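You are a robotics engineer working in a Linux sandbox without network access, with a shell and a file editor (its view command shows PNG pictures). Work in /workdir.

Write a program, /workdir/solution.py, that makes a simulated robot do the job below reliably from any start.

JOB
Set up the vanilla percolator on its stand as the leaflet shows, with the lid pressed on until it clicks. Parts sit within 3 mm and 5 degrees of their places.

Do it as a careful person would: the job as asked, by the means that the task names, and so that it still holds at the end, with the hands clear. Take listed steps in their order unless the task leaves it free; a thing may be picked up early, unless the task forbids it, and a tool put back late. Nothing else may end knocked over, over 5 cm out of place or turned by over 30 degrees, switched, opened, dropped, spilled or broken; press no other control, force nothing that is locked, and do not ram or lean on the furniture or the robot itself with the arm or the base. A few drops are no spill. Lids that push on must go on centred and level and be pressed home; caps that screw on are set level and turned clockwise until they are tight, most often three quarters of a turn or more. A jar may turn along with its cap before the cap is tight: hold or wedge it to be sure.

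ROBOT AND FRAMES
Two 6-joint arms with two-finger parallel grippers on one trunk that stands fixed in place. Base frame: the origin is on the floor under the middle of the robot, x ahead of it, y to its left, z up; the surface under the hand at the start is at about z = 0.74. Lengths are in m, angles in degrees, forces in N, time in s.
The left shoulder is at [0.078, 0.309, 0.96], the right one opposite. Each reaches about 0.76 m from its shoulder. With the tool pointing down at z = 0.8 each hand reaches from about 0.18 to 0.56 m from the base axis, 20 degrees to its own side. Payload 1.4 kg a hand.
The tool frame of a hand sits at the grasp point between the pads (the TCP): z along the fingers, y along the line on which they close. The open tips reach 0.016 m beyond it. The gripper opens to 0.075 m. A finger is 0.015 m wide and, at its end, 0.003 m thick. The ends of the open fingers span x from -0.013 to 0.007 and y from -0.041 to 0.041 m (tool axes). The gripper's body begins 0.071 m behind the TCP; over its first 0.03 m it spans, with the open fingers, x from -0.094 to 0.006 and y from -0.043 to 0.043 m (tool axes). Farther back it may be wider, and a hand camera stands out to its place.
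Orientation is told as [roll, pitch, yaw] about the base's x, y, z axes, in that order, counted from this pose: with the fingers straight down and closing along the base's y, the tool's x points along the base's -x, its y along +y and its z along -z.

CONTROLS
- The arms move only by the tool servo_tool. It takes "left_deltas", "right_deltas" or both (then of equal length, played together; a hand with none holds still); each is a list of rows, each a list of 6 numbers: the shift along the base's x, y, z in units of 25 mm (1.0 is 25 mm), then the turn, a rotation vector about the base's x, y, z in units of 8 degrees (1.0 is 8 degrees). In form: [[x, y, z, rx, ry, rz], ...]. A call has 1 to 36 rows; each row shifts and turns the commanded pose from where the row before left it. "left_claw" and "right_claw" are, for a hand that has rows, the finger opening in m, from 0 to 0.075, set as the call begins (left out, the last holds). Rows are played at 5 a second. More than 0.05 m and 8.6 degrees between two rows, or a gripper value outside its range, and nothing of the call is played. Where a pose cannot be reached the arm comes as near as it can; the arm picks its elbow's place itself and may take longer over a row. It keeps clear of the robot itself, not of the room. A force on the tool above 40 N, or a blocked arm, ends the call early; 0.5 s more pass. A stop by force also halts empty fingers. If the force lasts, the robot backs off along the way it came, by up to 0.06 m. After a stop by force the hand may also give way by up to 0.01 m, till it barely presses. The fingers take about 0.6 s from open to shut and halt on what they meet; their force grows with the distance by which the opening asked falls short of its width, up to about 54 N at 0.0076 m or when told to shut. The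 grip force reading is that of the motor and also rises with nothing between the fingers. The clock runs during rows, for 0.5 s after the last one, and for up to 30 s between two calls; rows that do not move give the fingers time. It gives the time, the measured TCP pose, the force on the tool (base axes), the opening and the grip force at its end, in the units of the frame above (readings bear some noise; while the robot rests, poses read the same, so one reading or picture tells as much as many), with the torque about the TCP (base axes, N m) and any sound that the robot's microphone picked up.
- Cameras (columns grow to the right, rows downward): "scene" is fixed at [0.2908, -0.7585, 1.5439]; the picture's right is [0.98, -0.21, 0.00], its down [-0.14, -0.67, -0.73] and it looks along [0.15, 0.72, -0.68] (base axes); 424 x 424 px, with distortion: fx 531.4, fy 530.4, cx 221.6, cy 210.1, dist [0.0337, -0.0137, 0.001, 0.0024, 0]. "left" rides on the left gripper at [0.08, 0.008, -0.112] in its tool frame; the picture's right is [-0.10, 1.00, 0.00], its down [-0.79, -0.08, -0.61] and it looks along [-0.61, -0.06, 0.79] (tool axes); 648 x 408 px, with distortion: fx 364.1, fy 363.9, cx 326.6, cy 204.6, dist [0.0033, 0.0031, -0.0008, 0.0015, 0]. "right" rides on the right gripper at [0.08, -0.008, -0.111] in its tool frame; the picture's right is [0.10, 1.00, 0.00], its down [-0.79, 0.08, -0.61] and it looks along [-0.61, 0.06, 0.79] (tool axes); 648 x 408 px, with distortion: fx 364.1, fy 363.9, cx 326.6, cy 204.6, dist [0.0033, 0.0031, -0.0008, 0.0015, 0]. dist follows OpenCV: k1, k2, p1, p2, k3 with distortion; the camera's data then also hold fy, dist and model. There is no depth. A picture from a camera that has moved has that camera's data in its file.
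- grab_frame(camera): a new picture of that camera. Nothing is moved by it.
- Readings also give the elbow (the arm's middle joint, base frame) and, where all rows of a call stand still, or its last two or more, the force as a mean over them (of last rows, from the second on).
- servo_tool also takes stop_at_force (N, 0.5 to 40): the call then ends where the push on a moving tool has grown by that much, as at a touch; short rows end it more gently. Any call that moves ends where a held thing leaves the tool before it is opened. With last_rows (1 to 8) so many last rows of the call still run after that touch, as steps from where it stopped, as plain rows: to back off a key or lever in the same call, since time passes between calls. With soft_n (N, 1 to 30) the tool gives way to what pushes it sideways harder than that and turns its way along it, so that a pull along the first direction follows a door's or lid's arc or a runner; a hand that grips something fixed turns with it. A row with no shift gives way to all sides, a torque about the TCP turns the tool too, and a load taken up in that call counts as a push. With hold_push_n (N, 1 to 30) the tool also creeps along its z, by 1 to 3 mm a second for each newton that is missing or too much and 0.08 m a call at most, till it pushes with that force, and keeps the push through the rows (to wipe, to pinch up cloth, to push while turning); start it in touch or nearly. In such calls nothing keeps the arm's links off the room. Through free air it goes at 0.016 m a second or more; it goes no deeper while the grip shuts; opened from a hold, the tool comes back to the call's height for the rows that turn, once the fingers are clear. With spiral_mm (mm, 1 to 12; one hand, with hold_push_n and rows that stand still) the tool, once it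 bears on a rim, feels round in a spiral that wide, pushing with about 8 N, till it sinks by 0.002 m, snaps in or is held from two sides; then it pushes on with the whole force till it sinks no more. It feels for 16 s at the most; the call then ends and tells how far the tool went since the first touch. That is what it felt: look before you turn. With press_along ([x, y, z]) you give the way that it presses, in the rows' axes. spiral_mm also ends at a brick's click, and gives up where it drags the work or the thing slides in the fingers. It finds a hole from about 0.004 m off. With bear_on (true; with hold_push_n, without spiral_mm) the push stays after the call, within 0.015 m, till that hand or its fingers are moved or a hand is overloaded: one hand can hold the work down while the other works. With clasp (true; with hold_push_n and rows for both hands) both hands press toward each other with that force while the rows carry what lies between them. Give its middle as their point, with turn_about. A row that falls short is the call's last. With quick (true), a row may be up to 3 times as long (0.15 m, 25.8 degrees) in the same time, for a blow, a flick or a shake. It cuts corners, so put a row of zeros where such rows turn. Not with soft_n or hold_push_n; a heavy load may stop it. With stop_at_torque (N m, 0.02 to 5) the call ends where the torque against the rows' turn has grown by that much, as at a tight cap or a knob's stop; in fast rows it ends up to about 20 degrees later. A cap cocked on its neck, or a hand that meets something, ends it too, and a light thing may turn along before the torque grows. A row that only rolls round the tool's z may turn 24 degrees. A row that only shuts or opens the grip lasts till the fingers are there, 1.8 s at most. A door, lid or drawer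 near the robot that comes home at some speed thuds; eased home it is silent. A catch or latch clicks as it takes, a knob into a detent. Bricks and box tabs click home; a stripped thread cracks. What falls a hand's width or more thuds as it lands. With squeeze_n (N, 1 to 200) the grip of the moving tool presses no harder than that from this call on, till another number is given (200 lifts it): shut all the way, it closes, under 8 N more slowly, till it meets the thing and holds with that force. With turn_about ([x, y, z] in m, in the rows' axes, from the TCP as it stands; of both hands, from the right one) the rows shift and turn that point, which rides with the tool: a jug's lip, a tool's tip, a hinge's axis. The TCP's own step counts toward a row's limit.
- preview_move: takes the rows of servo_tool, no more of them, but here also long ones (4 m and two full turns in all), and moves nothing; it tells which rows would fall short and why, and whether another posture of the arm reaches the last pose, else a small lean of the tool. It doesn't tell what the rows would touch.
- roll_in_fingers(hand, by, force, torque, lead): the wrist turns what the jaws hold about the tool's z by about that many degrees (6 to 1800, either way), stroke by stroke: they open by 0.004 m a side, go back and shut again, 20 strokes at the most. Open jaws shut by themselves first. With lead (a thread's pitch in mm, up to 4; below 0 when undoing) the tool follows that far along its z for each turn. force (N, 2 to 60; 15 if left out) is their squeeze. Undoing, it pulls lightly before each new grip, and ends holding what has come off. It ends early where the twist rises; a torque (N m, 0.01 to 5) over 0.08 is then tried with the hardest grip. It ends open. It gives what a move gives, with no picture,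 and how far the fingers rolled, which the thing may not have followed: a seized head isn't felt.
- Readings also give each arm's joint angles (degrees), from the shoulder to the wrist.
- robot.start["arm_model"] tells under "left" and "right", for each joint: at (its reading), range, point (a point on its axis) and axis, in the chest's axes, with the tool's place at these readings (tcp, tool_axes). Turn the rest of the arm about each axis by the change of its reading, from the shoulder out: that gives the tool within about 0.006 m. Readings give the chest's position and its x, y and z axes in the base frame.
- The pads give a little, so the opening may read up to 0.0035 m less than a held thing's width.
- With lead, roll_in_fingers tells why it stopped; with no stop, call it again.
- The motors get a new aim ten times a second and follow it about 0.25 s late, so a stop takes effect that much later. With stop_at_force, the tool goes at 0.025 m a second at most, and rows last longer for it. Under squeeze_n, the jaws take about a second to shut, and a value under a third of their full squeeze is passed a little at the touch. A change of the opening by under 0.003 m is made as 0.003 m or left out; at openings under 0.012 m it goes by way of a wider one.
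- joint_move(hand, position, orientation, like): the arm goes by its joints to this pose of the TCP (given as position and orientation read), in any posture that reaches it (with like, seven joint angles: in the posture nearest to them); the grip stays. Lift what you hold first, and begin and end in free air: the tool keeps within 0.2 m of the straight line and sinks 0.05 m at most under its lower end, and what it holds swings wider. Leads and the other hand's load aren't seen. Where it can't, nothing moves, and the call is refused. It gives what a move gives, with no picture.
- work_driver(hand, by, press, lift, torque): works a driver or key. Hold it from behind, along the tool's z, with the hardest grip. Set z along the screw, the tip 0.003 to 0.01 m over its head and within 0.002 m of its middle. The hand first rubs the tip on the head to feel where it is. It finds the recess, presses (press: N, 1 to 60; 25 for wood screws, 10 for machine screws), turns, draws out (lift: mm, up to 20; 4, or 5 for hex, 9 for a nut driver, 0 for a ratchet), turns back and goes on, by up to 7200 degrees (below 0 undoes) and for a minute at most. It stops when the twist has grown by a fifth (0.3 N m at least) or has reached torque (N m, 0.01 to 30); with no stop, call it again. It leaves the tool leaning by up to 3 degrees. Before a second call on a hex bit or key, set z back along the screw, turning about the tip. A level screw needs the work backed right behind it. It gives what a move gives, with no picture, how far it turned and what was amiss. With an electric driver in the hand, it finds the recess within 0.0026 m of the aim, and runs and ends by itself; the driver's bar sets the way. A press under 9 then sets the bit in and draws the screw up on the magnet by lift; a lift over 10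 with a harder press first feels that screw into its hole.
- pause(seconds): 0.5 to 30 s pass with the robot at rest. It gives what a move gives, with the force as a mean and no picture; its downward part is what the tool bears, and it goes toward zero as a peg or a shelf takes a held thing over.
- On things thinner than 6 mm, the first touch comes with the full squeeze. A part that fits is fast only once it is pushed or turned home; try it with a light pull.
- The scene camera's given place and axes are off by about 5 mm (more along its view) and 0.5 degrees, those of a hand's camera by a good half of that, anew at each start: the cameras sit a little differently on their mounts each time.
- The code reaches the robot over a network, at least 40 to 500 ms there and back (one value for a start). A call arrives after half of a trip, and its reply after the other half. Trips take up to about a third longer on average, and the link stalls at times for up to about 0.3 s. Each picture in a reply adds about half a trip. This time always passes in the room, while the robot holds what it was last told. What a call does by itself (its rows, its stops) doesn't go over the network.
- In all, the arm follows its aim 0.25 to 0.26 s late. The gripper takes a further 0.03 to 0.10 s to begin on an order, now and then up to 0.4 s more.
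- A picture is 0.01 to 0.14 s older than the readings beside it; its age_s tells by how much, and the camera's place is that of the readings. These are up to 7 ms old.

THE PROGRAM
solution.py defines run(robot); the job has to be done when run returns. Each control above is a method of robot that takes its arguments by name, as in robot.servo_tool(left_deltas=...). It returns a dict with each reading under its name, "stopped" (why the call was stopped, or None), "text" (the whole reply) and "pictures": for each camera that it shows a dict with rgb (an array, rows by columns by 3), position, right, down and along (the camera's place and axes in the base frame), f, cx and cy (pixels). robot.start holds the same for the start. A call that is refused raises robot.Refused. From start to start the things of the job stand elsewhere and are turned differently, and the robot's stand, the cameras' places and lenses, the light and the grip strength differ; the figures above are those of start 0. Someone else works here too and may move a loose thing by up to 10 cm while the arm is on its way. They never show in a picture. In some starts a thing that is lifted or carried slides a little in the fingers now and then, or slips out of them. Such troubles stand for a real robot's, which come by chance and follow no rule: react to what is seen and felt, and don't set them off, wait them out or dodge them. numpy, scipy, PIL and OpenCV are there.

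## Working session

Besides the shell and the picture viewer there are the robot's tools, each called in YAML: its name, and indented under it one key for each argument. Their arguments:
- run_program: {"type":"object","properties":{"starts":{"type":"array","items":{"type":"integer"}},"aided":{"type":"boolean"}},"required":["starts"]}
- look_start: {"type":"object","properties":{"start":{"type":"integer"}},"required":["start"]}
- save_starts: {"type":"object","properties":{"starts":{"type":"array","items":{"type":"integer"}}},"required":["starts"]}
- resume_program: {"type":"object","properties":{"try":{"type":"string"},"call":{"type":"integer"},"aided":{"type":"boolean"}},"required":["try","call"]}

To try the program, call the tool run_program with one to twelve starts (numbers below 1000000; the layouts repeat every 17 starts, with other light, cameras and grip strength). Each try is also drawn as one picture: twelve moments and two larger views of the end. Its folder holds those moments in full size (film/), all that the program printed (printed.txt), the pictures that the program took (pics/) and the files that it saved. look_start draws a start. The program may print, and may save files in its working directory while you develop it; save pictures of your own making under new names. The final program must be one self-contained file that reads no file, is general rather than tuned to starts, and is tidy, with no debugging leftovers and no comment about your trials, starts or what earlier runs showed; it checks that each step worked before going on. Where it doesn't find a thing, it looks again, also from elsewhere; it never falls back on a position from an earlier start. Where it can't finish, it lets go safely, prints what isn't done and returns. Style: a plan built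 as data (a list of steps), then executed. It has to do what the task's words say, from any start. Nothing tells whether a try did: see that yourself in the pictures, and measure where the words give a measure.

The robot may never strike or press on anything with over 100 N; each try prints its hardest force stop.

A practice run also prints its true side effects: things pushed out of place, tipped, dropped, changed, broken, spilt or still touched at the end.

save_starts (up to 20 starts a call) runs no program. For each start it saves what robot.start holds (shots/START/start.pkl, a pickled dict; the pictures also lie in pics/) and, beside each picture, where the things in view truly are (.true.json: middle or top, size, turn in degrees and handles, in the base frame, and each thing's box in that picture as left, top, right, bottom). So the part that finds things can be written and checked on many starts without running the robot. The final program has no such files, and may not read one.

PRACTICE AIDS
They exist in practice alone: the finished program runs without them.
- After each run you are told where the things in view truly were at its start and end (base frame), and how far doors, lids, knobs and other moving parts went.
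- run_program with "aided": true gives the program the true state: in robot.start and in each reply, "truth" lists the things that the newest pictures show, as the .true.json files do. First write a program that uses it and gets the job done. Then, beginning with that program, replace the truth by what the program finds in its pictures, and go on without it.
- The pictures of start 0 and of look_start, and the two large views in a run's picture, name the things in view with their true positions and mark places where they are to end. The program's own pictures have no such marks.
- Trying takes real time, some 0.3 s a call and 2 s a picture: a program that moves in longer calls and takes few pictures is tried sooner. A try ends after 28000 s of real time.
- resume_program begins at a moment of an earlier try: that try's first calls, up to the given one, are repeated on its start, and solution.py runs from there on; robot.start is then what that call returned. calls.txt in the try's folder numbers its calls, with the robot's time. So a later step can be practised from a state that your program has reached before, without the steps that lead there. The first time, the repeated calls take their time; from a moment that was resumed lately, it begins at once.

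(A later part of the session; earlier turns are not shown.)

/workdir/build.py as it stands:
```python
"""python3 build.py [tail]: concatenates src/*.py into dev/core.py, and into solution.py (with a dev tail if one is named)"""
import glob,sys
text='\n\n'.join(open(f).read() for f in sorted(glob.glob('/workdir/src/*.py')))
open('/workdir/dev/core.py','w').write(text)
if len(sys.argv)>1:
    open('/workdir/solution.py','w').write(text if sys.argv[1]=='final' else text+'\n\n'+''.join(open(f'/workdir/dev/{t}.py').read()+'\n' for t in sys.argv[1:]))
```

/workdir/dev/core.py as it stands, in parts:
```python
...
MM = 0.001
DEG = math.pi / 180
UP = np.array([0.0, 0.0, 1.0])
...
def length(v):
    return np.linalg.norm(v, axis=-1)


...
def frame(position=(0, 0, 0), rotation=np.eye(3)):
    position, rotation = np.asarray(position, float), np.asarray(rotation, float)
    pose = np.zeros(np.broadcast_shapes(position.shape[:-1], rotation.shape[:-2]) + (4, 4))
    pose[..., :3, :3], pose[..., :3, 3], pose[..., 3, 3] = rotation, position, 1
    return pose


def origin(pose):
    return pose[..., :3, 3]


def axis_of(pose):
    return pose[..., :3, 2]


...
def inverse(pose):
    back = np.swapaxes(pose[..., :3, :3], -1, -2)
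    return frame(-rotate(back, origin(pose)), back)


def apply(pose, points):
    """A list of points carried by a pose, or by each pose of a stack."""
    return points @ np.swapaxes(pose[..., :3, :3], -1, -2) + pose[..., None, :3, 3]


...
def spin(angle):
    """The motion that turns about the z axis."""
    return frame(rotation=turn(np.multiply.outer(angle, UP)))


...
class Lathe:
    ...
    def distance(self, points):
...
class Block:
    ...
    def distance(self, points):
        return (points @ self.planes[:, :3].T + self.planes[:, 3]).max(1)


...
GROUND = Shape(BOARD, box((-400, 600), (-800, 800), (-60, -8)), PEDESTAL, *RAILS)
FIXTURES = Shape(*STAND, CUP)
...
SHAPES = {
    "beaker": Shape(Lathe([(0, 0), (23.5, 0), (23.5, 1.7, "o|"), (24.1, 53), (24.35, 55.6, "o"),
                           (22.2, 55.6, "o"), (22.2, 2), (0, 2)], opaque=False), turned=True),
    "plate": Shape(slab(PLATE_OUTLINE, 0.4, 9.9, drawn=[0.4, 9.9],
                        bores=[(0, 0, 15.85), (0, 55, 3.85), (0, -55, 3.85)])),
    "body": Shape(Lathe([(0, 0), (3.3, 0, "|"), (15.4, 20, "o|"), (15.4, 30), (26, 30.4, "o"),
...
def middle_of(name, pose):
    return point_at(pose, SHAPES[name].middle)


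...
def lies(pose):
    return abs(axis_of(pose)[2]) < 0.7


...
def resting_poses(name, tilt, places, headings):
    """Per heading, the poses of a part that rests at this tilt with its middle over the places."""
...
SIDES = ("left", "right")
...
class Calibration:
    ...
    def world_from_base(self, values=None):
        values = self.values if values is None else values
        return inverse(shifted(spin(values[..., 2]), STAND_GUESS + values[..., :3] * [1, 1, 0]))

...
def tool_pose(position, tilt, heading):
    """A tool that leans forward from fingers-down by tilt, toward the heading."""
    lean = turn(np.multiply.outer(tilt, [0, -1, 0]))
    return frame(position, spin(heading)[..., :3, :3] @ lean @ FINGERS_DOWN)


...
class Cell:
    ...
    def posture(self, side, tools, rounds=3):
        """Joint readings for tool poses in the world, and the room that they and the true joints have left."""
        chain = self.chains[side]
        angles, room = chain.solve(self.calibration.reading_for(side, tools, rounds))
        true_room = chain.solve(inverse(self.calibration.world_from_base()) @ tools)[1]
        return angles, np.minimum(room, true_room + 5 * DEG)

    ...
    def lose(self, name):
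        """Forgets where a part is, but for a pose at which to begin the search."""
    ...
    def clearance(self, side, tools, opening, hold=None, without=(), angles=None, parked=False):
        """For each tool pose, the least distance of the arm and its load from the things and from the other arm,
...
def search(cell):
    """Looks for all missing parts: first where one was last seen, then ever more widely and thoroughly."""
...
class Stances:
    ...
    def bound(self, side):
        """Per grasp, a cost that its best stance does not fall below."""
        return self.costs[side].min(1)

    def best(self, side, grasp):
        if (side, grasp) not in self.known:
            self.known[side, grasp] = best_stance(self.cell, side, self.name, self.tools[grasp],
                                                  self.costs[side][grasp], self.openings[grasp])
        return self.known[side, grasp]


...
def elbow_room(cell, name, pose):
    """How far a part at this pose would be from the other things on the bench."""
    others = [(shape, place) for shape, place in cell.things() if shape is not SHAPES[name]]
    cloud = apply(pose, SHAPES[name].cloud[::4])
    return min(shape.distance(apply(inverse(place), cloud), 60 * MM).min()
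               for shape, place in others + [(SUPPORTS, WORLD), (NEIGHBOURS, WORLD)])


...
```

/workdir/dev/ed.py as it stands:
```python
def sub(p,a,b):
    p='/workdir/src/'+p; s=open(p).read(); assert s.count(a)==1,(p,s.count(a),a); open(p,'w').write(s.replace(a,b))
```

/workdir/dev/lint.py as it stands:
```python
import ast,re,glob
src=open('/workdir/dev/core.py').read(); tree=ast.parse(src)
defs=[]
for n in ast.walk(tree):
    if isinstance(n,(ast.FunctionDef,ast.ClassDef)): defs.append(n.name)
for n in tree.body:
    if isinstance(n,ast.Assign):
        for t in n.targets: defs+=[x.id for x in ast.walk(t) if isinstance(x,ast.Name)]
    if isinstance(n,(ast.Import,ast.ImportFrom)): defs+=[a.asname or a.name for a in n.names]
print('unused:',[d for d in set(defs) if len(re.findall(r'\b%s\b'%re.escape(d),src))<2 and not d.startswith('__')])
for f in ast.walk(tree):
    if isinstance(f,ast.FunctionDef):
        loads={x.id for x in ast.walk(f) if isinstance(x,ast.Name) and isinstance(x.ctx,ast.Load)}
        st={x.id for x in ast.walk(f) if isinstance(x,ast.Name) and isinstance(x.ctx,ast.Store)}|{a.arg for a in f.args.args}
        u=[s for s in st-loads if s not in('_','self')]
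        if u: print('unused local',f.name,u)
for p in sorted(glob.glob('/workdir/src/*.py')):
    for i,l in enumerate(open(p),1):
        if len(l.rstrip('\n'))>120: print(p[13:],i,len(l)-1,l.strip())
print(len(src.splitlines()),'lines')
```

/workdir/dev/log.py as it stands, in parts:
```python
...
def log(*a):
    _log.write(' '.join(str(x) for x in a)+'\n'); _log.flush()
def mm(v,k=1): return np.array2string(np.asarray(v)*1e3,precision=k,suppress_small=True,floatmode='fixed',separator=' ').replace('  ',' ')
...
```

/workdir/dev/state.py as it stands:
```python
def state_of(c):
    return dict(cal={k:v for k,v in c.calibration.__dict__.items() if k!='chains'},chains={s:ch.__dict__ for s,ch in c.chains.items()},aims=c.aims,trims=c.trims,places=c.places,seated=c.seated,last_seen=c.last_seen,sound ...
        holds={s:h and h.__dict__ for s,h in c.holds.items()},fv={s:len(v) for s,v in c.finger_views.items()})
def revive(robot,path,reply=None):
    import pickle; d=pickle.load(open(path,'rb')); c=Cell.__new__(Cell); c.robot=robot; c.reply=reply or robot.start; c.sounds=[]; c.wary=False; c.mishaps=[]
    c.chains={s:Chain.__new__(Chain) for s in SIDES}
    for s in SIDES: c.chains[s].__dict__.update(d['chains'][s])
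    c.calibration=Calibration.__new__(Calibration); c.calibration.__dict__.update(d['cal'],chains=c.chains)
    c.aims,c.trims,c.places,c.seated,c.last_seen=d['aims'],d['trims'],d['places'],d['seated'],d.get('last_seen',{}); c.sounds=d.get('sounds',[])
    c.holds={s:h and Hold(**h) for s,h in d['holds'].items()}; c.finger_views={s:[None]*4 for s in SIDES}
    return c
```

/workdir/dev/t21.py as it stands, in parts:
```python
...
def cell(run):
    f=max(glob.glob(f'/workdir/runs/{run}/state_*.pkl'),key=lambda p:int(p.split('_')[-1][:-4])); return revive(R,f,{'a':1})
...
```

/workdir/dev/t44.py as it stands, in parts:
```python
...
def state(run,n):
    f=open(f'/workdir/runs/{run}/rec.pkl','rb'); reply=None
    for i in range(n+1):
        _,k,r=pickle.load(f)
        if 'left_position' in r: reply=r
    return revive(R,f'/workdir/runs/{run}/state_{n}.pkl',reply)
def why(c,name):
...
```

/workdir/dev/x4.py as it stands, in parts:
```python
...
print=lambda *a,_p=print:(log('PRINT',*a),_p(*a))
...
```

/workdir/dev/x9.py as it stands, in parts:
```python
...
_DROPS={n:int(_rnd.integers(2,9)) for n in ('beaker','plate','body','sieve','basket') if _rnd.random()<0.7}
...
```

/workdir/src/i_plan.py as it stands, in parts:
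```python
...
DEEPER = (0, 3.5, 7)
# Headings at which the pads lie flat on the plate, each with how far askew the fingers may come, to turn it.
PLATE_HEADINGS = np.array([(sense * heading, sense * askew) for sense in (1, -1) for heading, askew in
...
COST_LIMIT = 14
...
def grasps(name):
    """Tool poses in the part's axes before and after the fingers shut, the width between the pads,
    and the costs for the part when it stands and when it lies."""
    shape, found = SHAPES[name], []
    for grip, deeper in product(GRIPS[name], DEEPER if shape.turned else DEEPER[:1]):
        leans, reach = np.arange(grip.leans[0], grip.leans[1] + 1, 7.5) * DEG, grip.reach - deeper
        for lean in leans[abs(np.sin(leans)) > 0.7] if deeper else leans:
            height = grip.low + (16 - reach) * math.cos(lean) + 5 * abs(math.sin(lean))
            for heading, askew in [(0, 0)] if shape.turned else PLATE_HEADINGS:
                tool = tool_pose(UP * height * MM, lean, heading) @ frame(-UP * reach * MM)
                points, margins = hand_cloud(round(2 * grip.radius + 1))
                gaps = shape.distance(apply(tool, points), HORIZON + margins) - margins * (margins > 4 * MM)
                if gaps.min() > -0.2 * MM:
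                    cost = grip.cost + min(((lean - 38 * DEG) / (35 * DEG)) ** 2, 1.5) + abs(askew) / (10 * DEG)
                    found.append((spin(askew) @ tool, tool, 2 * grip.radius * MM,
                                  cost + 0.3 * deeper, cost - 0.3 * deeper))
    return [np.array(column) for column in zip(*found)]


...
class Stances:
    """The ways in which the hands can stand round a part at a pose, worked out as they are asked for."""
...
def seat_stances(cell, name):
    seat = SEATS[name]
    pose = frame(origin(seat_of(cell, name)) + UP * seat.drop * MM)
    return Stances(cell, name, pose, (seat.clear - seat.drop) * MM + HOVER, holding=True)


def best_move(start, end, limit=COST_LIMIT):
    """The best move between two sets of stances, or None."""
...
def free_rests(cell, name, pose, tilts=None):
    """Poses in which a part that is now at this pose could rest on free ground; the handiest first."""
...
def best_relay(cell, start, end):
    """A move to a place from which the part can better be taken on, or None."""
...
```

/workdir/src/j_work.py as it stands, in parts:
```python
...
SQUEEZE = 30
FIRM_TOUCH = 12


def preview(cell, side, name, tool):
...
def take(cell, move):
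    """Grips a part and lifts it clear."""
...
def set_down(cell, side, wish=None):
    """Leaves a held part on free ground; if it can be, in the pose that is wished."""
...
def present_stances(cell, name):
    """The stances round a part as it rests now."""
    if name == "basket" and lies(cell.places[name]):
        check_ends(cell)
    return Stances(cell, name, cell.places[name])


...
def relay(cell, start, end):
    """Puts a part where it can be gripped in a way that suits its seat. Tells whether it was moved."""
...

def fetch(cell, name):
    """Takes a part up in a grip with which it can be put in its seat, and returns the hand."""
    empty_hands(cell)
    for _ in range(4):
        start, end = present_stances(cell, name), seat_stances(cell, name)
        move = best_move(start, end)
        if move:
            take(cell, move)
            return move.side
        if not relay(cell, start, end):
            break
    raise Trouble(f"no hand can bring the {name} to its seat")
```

View /workdir/runs/028_start145/film.png

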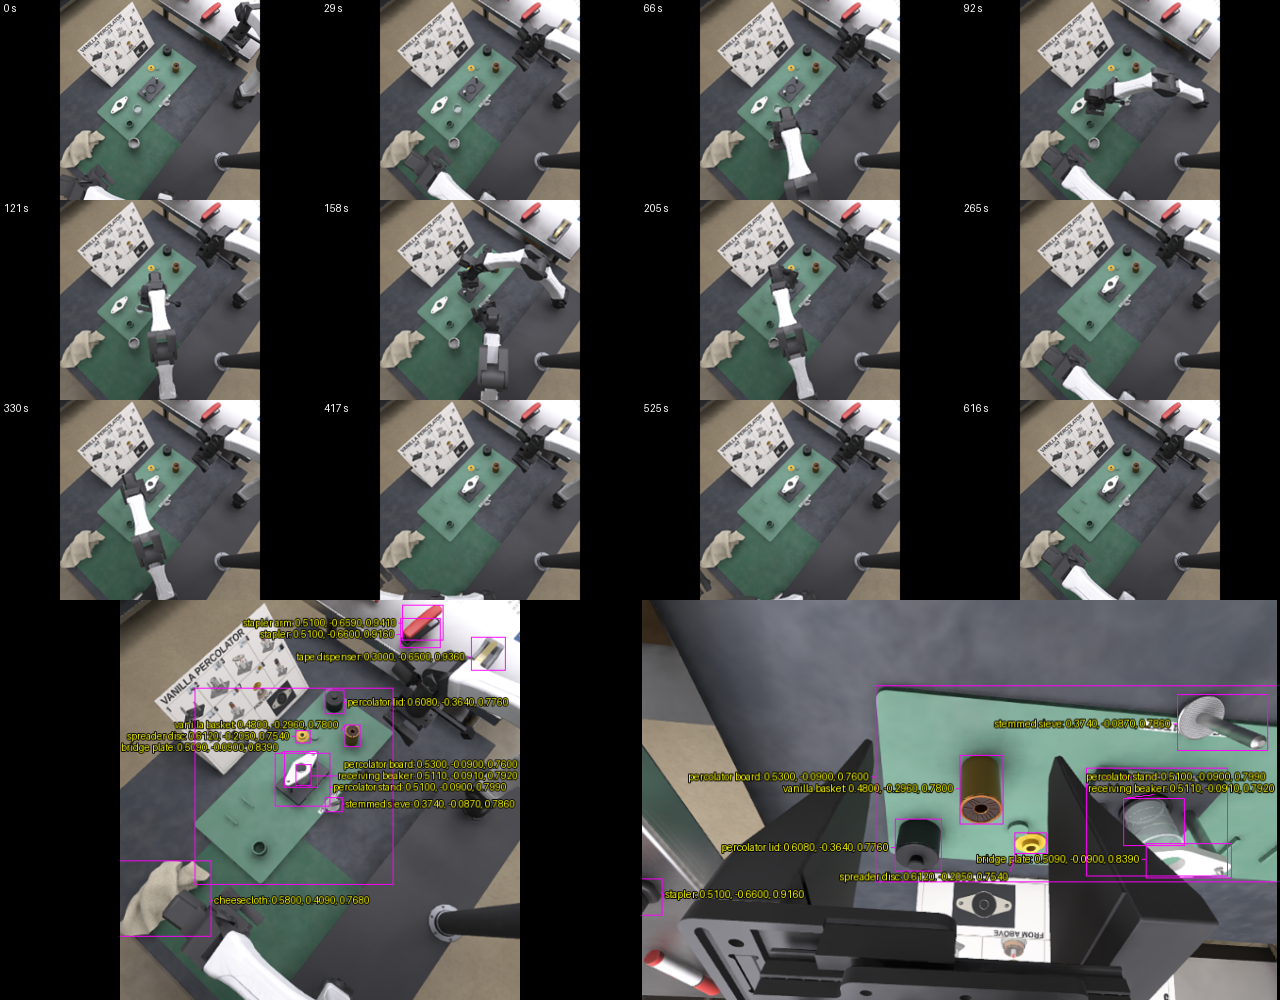

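```bash
cd /workdir/dev; export OMP_NUM_THREADS=1 OPENBLAS_NUM_THREADS=1; python3 - <<'EOF'
from ed import sub
sub('i_plan.py','''# Headings at which the pads lie flat''','''# A part that lies hemmed in may also be taken by its ends: the span between them and the reach, in mm.
END_GRIPS = {"beaker": (55.6, 20), "basket": (63.9, 18), "lid": (43.4, 29)}
# Headings at which the pads lie flat''')
sub('i_plan.py','''    return [np.array(column) for column in zip(*found)]
''','''    for sense in (1, -1) if name in END_GRIPS else ():
        span, reach = np.array(END_GRIPS[name]) * MM
        tool = tool_pose(UP * span / 2, 90 * DEG, 0) @ spin(sense * 90 * DEG) @ frame(-UP * reach)
        found.append((tool, tool, span, np.inf, 4))
    return [np.array(column) for column in zip(*found)]
''')
sub('j_work.py','''def fetch(cell, name):''','''def neighbours(cell, point):
    """The loose parts within a hand's room of a point, the nearest first."""
    gaps = {name: length(middle_of(name, pose) - point) for name, pose in cell.places.items()}
    return [name for name in sorted(gaps, key=gaps.get) if gaps[name] < HAND_ROOM and name not in cell.seated]


def make_room(cell, name):
    """Looks anew at all that is near a part which no hand can get at, and sets one of its neighbours aside."""
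    middle = middle_of(name, cell.places[name])
    for part in neighbours(cell, middle):
        cell.lose(part)
    search(cell)
    for part in [part for part in neighbours(cell, middle) if part != name]:
        start = present_stances(cell, part)
        for rest in free_rests(cell, part, start.pose):
            if length(middle_of(part, rest) - middle) > HAND_ROOM:
                move = best_move(start, Stances(cell, part, rest, holding=True), COST_LIMIT / 2)
                if move:
                    take(cell, move)
                    return set_down(cell, move.side, move.goal)


def fetch(cell, name):''')
sub('j_work.py','''        if not relay(cell, start, end):
            break
''','''        if not relay(cell, start, end):
            make_room(cell, name)
            break
''')
sub('j_work.py','''FIRM_TOUCH = 12
''','''FIRM_TOUCH = 12
HAND_ROOM = 140 * MM
''')
EOF
cd ..; python3 build.py; cd dev; python3 lint.py; cat > t45.py <<'EOF'
from t44 import *
c=state('028_start147',221); why(c,'basket')
t=time.time(); m=best_relay(c,Stances(c,'basket',c.places['basket']),seat_stances(c,'basket')); print(m and (m.side,m.cost,m.hold.width,origin(m.goal),axis_of(m.goal),m.way_in),time.time()-t)
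EOF
python3 t45.py | tail -14
```

```text
unused: []
unused local edges ['eye']
2437 lines
   without sieve n 0 best inf
right reachable 1620
   without False n 0 best inf
   without GROUND n 74 best 0.4
   without FIX n 0 best inf
   without NEIGH n 150 best 0.0
   without TRUNK n 0 best inf
   without disc n 0 best inf
   without lid n 0 best inf
   without beaker n 0 best inf
   without plate n 0 best inf
   without body n 0 best inf
   without sieve n 0 best inf
None 18.657586097717285
```

```bash
cd /workdir/dev; export OMP_NUM_THREADS=1 OPENBLAS_NUM_THREADS=1; cat > t45.py <<'EOF'
from t44 import *
c=state('028_start147',221); A=Stances(c,'basket',c.places['basket']); print(np.degrees(c.chains['right'].limits).round())
for g in (-2,-1):
    ang,room=c.posture('right',A.tools[g]); gaps=c.clearance('right',A.tools[g],.075,without=['basket'],parked=True)
    for T,a,r,k,gap in zip(A.tools[g],ang,room,A.costs['right'][g],gaps):
        if axis_of(T)[2]<-.3 and axis_of(T)[1]<.2: print(g,axis_of(T).round(2),'cam',T[:3,0].round(2),np.degrees(a).round(),'room %.0f cost %.1f gap %.1f'%(r/DEG,k,gap*1e3))
EOF
python3 t45.py
```

```text
[[-148.  173.]
 [ -88.  118.]
 [   2.  175.]
 [ -88.   88.]
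 [   2.  178.]
 [-118.  118.]]
-2 [-0.01 -0.07 -1.  ] cam [ 0.27 -0.96  0.06] [ -33.   32.  114.   29.   92. -138.] room -20 cost inf gap -50.5
-2 [ 0.04 -0.23 -0.97] cam [ 0.27 -0.93  0.24] [ -29.   29.  123.   16.   99. -135.] room -17 cost inf gap -24.2
-2 [ 0.08 -0.39 -0.92] cam [ 0.26 -0.88  0.4 ] [ -25.   28.  131.    2.  107. -133.] room -15 cost inf gap -6.0
-2 [ 0.13 -0.54 -0.83] cam [ 0.24 -0.8   0.55] [ -22.   31.  137.  -13.  116. -133.] room -15 cost inf gap -2.0
-2 [ 0.17 -0.67 -0.72] cam [ 0.22 -0.69  0.69] [ -19.   36.  142.  -29.  124. -133.] room -15 cost inf gap 2.9
-2 [ 0.2  -0.78 -0.59] cam [ 0.18 -0.56  0.8 ] [ -16.   45.  144.  -47.  132. -137.] room -19 cost inf gap -9.5
-2 [ 0.23 -0.87 -0.44] cam [ 0.15 -0.42  0.9 ] [ -15.   56.  144.  -69.  140. -143.] room -25 cost inf gap -31.0
-2 [-0.06  0.1  -0.99] cam [ 0.27 -0.96 -0.11] [ -36.   36.  103.   42.   86. -141.] room -23 cost inf gap -74.0
-1 [-0.01 -0.07 -1.  ] cam [-0.27  0.96 -0.06] [-41.  43.  92.  39.  92.  34.] room 33 cost 0.1 gap -62.7
-1 [ 0.04 -0.23 -0.97] cam [-0.27  0.93 -0.24] [-38.  36. 104.  26.  98.  36.] room 39 cost 0.1 gap -41.7
-1 [ 0.08 -0.39 -0.92] cam [-0.26  0.88 -0.4 ] [-35.  31. 115.  13. 104.  37.] room 44 cost 0.1 gap -37.5
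-1 [ 0.13 -0.54 -0.83] cam [-0.24  0.8  -0.55] [-32.  27. 124.  -1. 112.  37.] room 49 cost 0.2 gap -34.8
-1 [ 0.17 -0.67 -0.72] cam [-0.22  0.69 -0.69] [-28.  26. 133. -16. 119.  36.] room 42 cost 0.3 gap -25.0
-1 [ 0.2  -0.78 -0.59] cam [-0.18  0.56 -0.8 ] [-25.  28. 140. -34. 127.  34.] room 35 cost 0.4 gap -5.1
-1 [ 0.23 -0.87 -0.44] cam [-0.15  0.42 -0.9 ] [-21.  35. 145. -55. 135.  29.] room 30 cost inf gap -16.5
-1 [-0.06  0.1  -0.99] cam [-0.27  0.96  0.11] [-43.  51.  78.  52.  86.  32.] room 26 cost 0.0 gap -91.2
```

```bash
cd /workdir/dev; export OMP_NUM_THREADS=1 OPENBLAS_NUM_THREADS=1; cat > t45.py <<'EOF'
"""map of graspable lying places: t45.py part"""
from t44 import *
name=sys.argv[1]; rnd=np.random.default_rng(0)
c=state('028_start147',221) if name in('basket','lid') else state('028_start147',26)
rows=[]
while len(rows)<150:
    xy=np.array([rnd.uniform(-300,160),rnd.uniform(-450,0) if name in('basket','lid') else rnd.uniform(0,500)])*MM
    p=resting_poses(name,90 if name!='body' else 86,xy[None],[rnd.uniform(0,2*math.pi)])[0,0]
    if elbow_room(c,name,p)<1*MM: continue
    c.places[name]=p; A=Stances(c,name,p); n=len(A.tools)-2*(name in END_GRIPS)
    def first(gs):
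        for b,s,g in sorted((A.bound(s)[g],s,g) for s in SIDES for g in gs):
            if not np.isfinite(b): break
            if A.best(s,g)[0]<10: return True
        return False
    a=first(range(n)); b=a or first(range(n,len(A.tools)))
    rows.append((a,b))
    if not a: print((xy*1e3).round(),axis_of(p).round(1),'ends ok' if b else 'NONE',flush=True)
print(name,np.mean(rows,0))
EOF
(python3 t45.py basket > /tmp/m1.txt &  python3 t45.py beaker > /tmp/m2.txt; wait); cat /tmp/m1.txt /tmp/m2.txt
```

```text
[  94. -435.] [-0.1 -1.   0. ] NONE
[127. -14.] [1.  0.1 0. ] NONE
[ 158. -308.] [0.4 0.9 0. ] ends ok
[ -59. -410.] [ 1.  -0.1  0. ] ends ok
[-266. -418.] [ 0.7 -0.7  0. ] ends ok
[  88. -259.] [ 1.  -0.1  0. ] NONE
[ 148. -223.] [ 0. -1.  0.] ends ok
[-289. -376.] [ 0.7 -0.7  0. ] ends ok
[-182. -417.] [1.  0.1 0. ] ends ok
[-256. -448.] [-0.4  0.9  0. ] NONE
[152. -73.] [ 0.2 -1.   0. ] ends ok
[-234. -444.] [-0.9  0.4  0. ] ends ok
[-244. -416.] [-1.  -0.2  0. ] ends ok
basket [0.91333333 0.97333333]
[137. 230.] [ 0. -1.  0.] ends ok
[148. 252.] [ 0. -1.  0.] ends ok
[-13. 207.] [-0.8 -0.7  0. ] ends ok
beaker [0.98 1.  ]
```

```bash
cd /workdir/dev; export OMP_NUM_THREADS=1 OPENBLAS_NUM_THREADS=1; cat > t46.py <<'EOF'
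"""map of plate places: t46.py run state"""
from t44 import *
name='plate'; rnd=np.random.default_rng(0)
c=state(sys.argv[1],int(sys.argv[2])); c.places={k:v for k,v in c.places.items() if k in ('beaker','plate')}; c.mishaps=[]
print(c.seated,origin(inverse(c.calibration.world_from_base())))
B=seat_stances(c,name); rows=[]
while len(rows)<60:
    xy=np.array([rnd.uniform(-40,130),rnd.uniform(90,280)])*MM; h=rnd.normal()*25*DEG
    p=resting_poses(name,0,xy[None],[h])[0,0]; cl=apply(p,SHAPES[name].cloud)
    pts=apply(p,np.array([(x,y,1) for y in range(-66,67,3) for x in np.linspace(-1,1,7)*np.interp(abs(y),[5,62,67],[28,10.5,4])])*MM)
    if FIXTURES.distance(pts,.01).min()<0 or GROUND.distance(pts,.01).min()<0: continue
    c.places[name]=p; A=Stances(c,name,p); m=best_move(A,B); r=m or best_relay(c,A,B)
    rows.append((bool(m),bool(r)))
    if not m: print((origin(p)*1e3).round(),round(h/DEG),'relay' if r else 'NONE',flush=True)
print(name,np.mean(rows,0))
EOF
ls ../runs/028_start150/state* ../runs/028_start143/state* | head -30; (timeout 550 python3 t46.py 028_start144 88 > /tmp/m1.txt &  timeout 550 python3 t46.py 028_start147 60 > /tmp/m2.txt; wait); cat /tmp/m1.txt /tmp/m2.txt
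```

```text
../runs/028_start143/state_116.pkl
../runs/028_start143/state_149.pkl
../runs/028_start143/state_177.pkl
../runs/028_start143/state_207.pkl
../runs/028_start143/state_228.pkl
../runs/028_start143/state_26.pkl
../runs/028_start143/state_272.pkl
../runs/028_start143/state_309.pkl
../runs/028_start143/state_328.pkl
../runs/028_start143/state_369.pkl
../runs/028_start143/state_401.pkl
../runs/028_start143/state_418.pkl
../runs/028_start143/state_450.pkl
../runs/028_start143/state_463.pkl
../runs/028_start150/state_156.pkl
../runs/028_start150/state_220.pkl
../runs/028_start150/state_26.pkl
../runs/028_start150/state_273.pkl
../runs/028_start150/state_310.pkl
../runs/028_start150/state_361.pkl
../runs/028_start150/state_420.pkl
../runs/028_start150/state_491.pkl
../runs/028_start150/state_529.pkl
../runs/028_start150/state_559.pkl
../runs/028_start150/state_573.pkl
../runs/028_start150/state_83.pkl
['beaker'] [ 0.51002714 -0.04024114  0.748     ]
[106.  96.  -0.] -31 NONE
[ 11. 170.  -0.] -3 NONE
[ 83. 190.   7.] 9 NONE
[  1. 257.  -0.] 16 NONE
[ 29. 128.  -0.] 43 NONE
[ -6. 269.  -0.] 16 NONE
[129. 270.  -0.] 23 NONE
[ 89. 185.   7.] 5 NONE
[ -0. 242.  -0.] 25 NONE
[  5. 192.  -0.] 22 NONE
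[118. 103.  -0.] 36 NONE
[-29. 155.  -0.] 29 NONE
[  1. 259.  -0.] -19 NONE
[-19. 145.  -0.] 6 NONE
[  9. 168.  -0.] 33 NONE
[-15. 167.  -0.] 9 NONE
[101.  92.  -0.] -20 NONE
[ 19. 279.  -0.] 23 NONE
[-12. 165.  -0.] -11 NONE
[ 55. 200.   7.] 35 NONE
[127. 199.  -0.] -1 NONE
[ -7. 200.  -0.] -40 NONE
[124. 104.  -0.] -12 NONE
[-25. 165.  -0.] 58 NONE
[116. 114.  -0.] -14 NONE
[ 14. 225.  -0.] 25 NONE
[ 43. 278.  -0.] -30 NONE
[ 98. 205.   7.] -9 NONE
[115. 102.  -0.] 44 NONE
[ 25. 152.  -0.] 64 NONE
[ 93. 182.   7.] 5 NONE
[109. 106.  -0.] -23 NONE
[105. 116.  -0.] -35 NONE
[ 32. 276.  -0.] -24 NONE
[ 10. 236.  -0.] -13 NONE
[-24. 164.  -0.] -27 NONE
[-11. 164.  -0.] -1 NONE
[ 35. 202.  -0.] 1 NONE
[113. 106.  -0.] -7 NONE
[ 22. 153.  -0.] 8 NONE
[ -6. 187.  -0.] 10 NONE
[ 70. 206.   7.] 30 NONE
[  2. 199.  -0.] 6 NONE
[129. 266.  -0.] -6 NONE
[ 60. 222.   7.] 0 NONE
[  1. 246.  -0.] -22 NONE
[ 20. 189.  -0.] -10 NONE
[119. 108.  -0.] 2 NONE
[ 15. 278.  -0.] 9 NONE
[ 21. 190.  -0.] -74 NONE
[ 64. 222.   7.] -7 NONE
[ 85. 189.   7.] -28 NONE
[ 74. 191.   7.] 27 NONE
[ 94. 205.   7.] -22 NONE
[  7. 159.  -0.] -21 NONE
[ 75. 196.   7.] -6 NONE
[ 66. 202.   7.] -27 NONE
[102. 214.   7.] -42 NONE
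[-15. 143.  -0.] 45 NONE
[  6. 218.  -0.] -31 NONE
plate [0. 0.]
['beaker'] [ 0.51042008 -0.09160876  0.748     ]
[106.  96.  -0.] -31 NONE
[ 11. 170.  -0.] -3 NONE
[ 83. 190.   7.] 9 NONE
[  1. 257.  -0.] 16 NONE
[ 29. 128.  -0.] 43 NONE
[ -6. 269.  -0.] 16 NONE
[129. 270.  -0.] 23 NONE
[ 89. 185.   7.] 5 NONE
[ -0. 242.  -0.] 25 NONE
[  5. 192.  -0.] 22 NONE
[118. 103.  -0.] 36 NONE
[-29. 155.  -0.] 29 NONE
[  1. 259.  -0.] -19 NONE
[-19. 145.  -0.] 6 NONE
[  9. 168.  -0.] 33 NONE
[-15. 167.  -0.] 9 NONE
[101.  92.  -0.] -20 NONE
[ 19. 279.  -0.] 23 NONE
[-12. 165.  -0.] -11 NONE
[ 55. 200.   7.] 35 NONE
[127. 199.  -0.] -1 NONE
[ -7. 200.  -0.] -40 NONE
[124. 104.  -0.] -12 NONE
[-25. 165.  -0.] 58 NONE
[116. 114.  -0.] -14 NONE
[ 14. 225.  -0.] 25 NONE
[ 43. 278.  -0.] -30 NONE
[ 98. 205.   7.] -9 NONE
[115. 102.  -0.] 44 NONE
[ 25. 152.  -0.] 64 NONE
[ 93. 182.   7.] 5 NONE
[109. 106.  -0.] -23 NONE
[105. 116.  -0.] -35 NONE
[ 32. 276.  -0.] -24 NONE
[ 10. 236.  -0.] -13 NONE
[-24. 164.  -0.] -27 NONE
[-11. 164.  -0.] -1 NONE
[ 35. 202.  -0.] 1 NONE
[113. 106.  -0.] -7 NONE
[ 22. 153.  -0.] 8 NONE
[ -6. 187.  -0.] 10 NONE
[ 70. 206.   7.] 30 NONE
[  2. 199.  -0.] 6 NONE
[129. 266.  -0.] -6 NONE
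[ 60. 222.   7.] 0 NONE
[  1. 246.  -0.] -22 NONE
[ 20. 189.  -0.] -10 NONE
[119. 108.  -0.] 2 NONE
[ 15. 278.  -0.] 9 NONE
[ 21. 190.  -0.] -74 NONE
[ 64. 222.   7.] -7 NONE
[ 85. 189.   7.] -28 NONE
[ 74. 191.   7.] 27 NONE
[ 94. 205.   7.] -22 NONE
[  7. 159.  -0.] -21 NONE
[ 75. 196.   7.] -6 NONE
[ 66. 202.   7.] -27 NONE
[102. 214.   7.] -42 NONE
[-15. 143.  -0.] 45 NONE
[  6. 218.  -0.] -31 NONE
plate [0. 0.]
```

```bash
cd /workdir/dev; export OMP_NUM_THREADS=1 OPENBLAS_NUM_THREADS=1; sed -i "s/c.places={k:v for k,v in c.places.items() if k in ('beaker','plate')}/c.places={k:v if k in ('beaker','plate') else shifted(v,[2,0,0]) for k,v in c.places.items()}/" t46.py; (timeout 550 python3 t46.py 028_start144 88 > /tmp/m1.txt &  timeout 550 python3 t46.py 028_start150 156 > /tmp/m2.txt; wait); cat /tmp/m1.txt /tmp/m2.txt
```

```text
['beaker'] [ 0.51002714 -0.04024114  0.748     ]
[106.  96.  -0.] -31 NONE
[  1. 257.  -0.] 16 relay
[ -6. 269.  -0.] 16 relay
[  1. 259.  -0.] -19 relay
[ 10. 236.  -0.] -13 relay
[  1. 246.  -0.] -22 relay
[102. 214.   7.] -42 relay
[  6. 218.  -0.] -31 relay
plate [0.86666667 0.98333333]
['beaker'] [ 0.56148782 -0.14212495  0.748     ]
[106.  96.  -0.] -31 NONE
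[ 83. 190.   7.] 9 relay
[  1. 257.  -0.] 16 NONE
[ 29. 128.  -0.] 43 relay
[ -6. 269.  -0.] 16 relay
[129. 270.  -0.] 23 relay
[ 89. 185.   7.] 5 relay
[ -0. 242.  -0.] 25 relay
[  5. 192.  -0.] 22 relay
[118. 103.  -0.] 36 NONE
[-29. 155.  -0.] 29 relay
[  9. 168.  -0.] 33 relay
[101.  92.  -0.] -20 NONE
[ 19. 279.  -0.] 23 relay
[ 55. 200.   7.] 35 relay
[127. 199.  -0.] -1 NONE
[ -7. 200.  -0.] -40 relay
[124. 104.  -0.] -12 NONE
[-25. 165.  -0.] 58 relay
[116. 114.  -0.] -14 NONE
[ 14. 225.  -0.] 25 relay
[ 98. 205.   7.] -9 NONE
[115. 102.  -0.] 44 NONE
[ 25. 152.  -0.] 64 relay
[ 93. 182.   7.] 5 relay
[109. 106.  -0.] -23 NONE
[ 10. 236.  -0.] -13 NONE
[113. 106.  -0.] -7 NONE
[ 22. 153.  -0.] 8 relay
[ 70. 206.   7.] 30 relay
[129. 266.  -0.] -6 NONE
[ 60. 222.   7.] 0 relay
[119. 108.  -0.] 2 NONE
[ 15. 278.  -0.] 9 relay
[ 64. 222.   7.] -7 relay
[ 74. 191.   7.] 27 relay
[ 75. 196.   7.] -6 relay
[102. 214.   7.] -42 relay
[-15. 143.  -0.] 45 relay
[  6. 218.  -0.] -31 relay
plate [0.33333333 0.76666667]
```

```bash
cd /workdir/dev; cat > x10.py <<'EOF'
# forced end grips for lying parts, and one forced make_room
_done=set(); _DROPS={n:k for n,k in _DROPS.items() if _rnd.random()<0.4}; _DROPS['beaker']=int(_rnd.integers(5,9))
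if _seed%3==0: _DROPS['lid']=int(_rnd.integers(3,9))
def _fetch(cell,name,_f=fetch):
    if name in END_GRIPS and lies(cell.places[name]) and name not in _done and _seed%4:
        start=present_stances(cell,name)
        for s in SIDES: start.costs[s][:-2]=np.inf
        log('FORCED END GRIP',name); log('END GRIP result',relay(cell,start,seat_stances(cell,name))); _done.add(name)
    if name==('disc','plate','basket')[_seed%3] and 'room' not in _done:
        _done.add('room'); log('FORCED ROOM',name,neighbours(cell,middle_of(name,cell.places[name]))); make_room(cell,name)
    return _f(cell,name)
fetch=_fetch
EOF
cd ..; python3 build.py state rec log x4 x9 x10; ls dev/resume.txt
```

```text
ls: cannot access 'dev/resume.txt': No such file or directory
```

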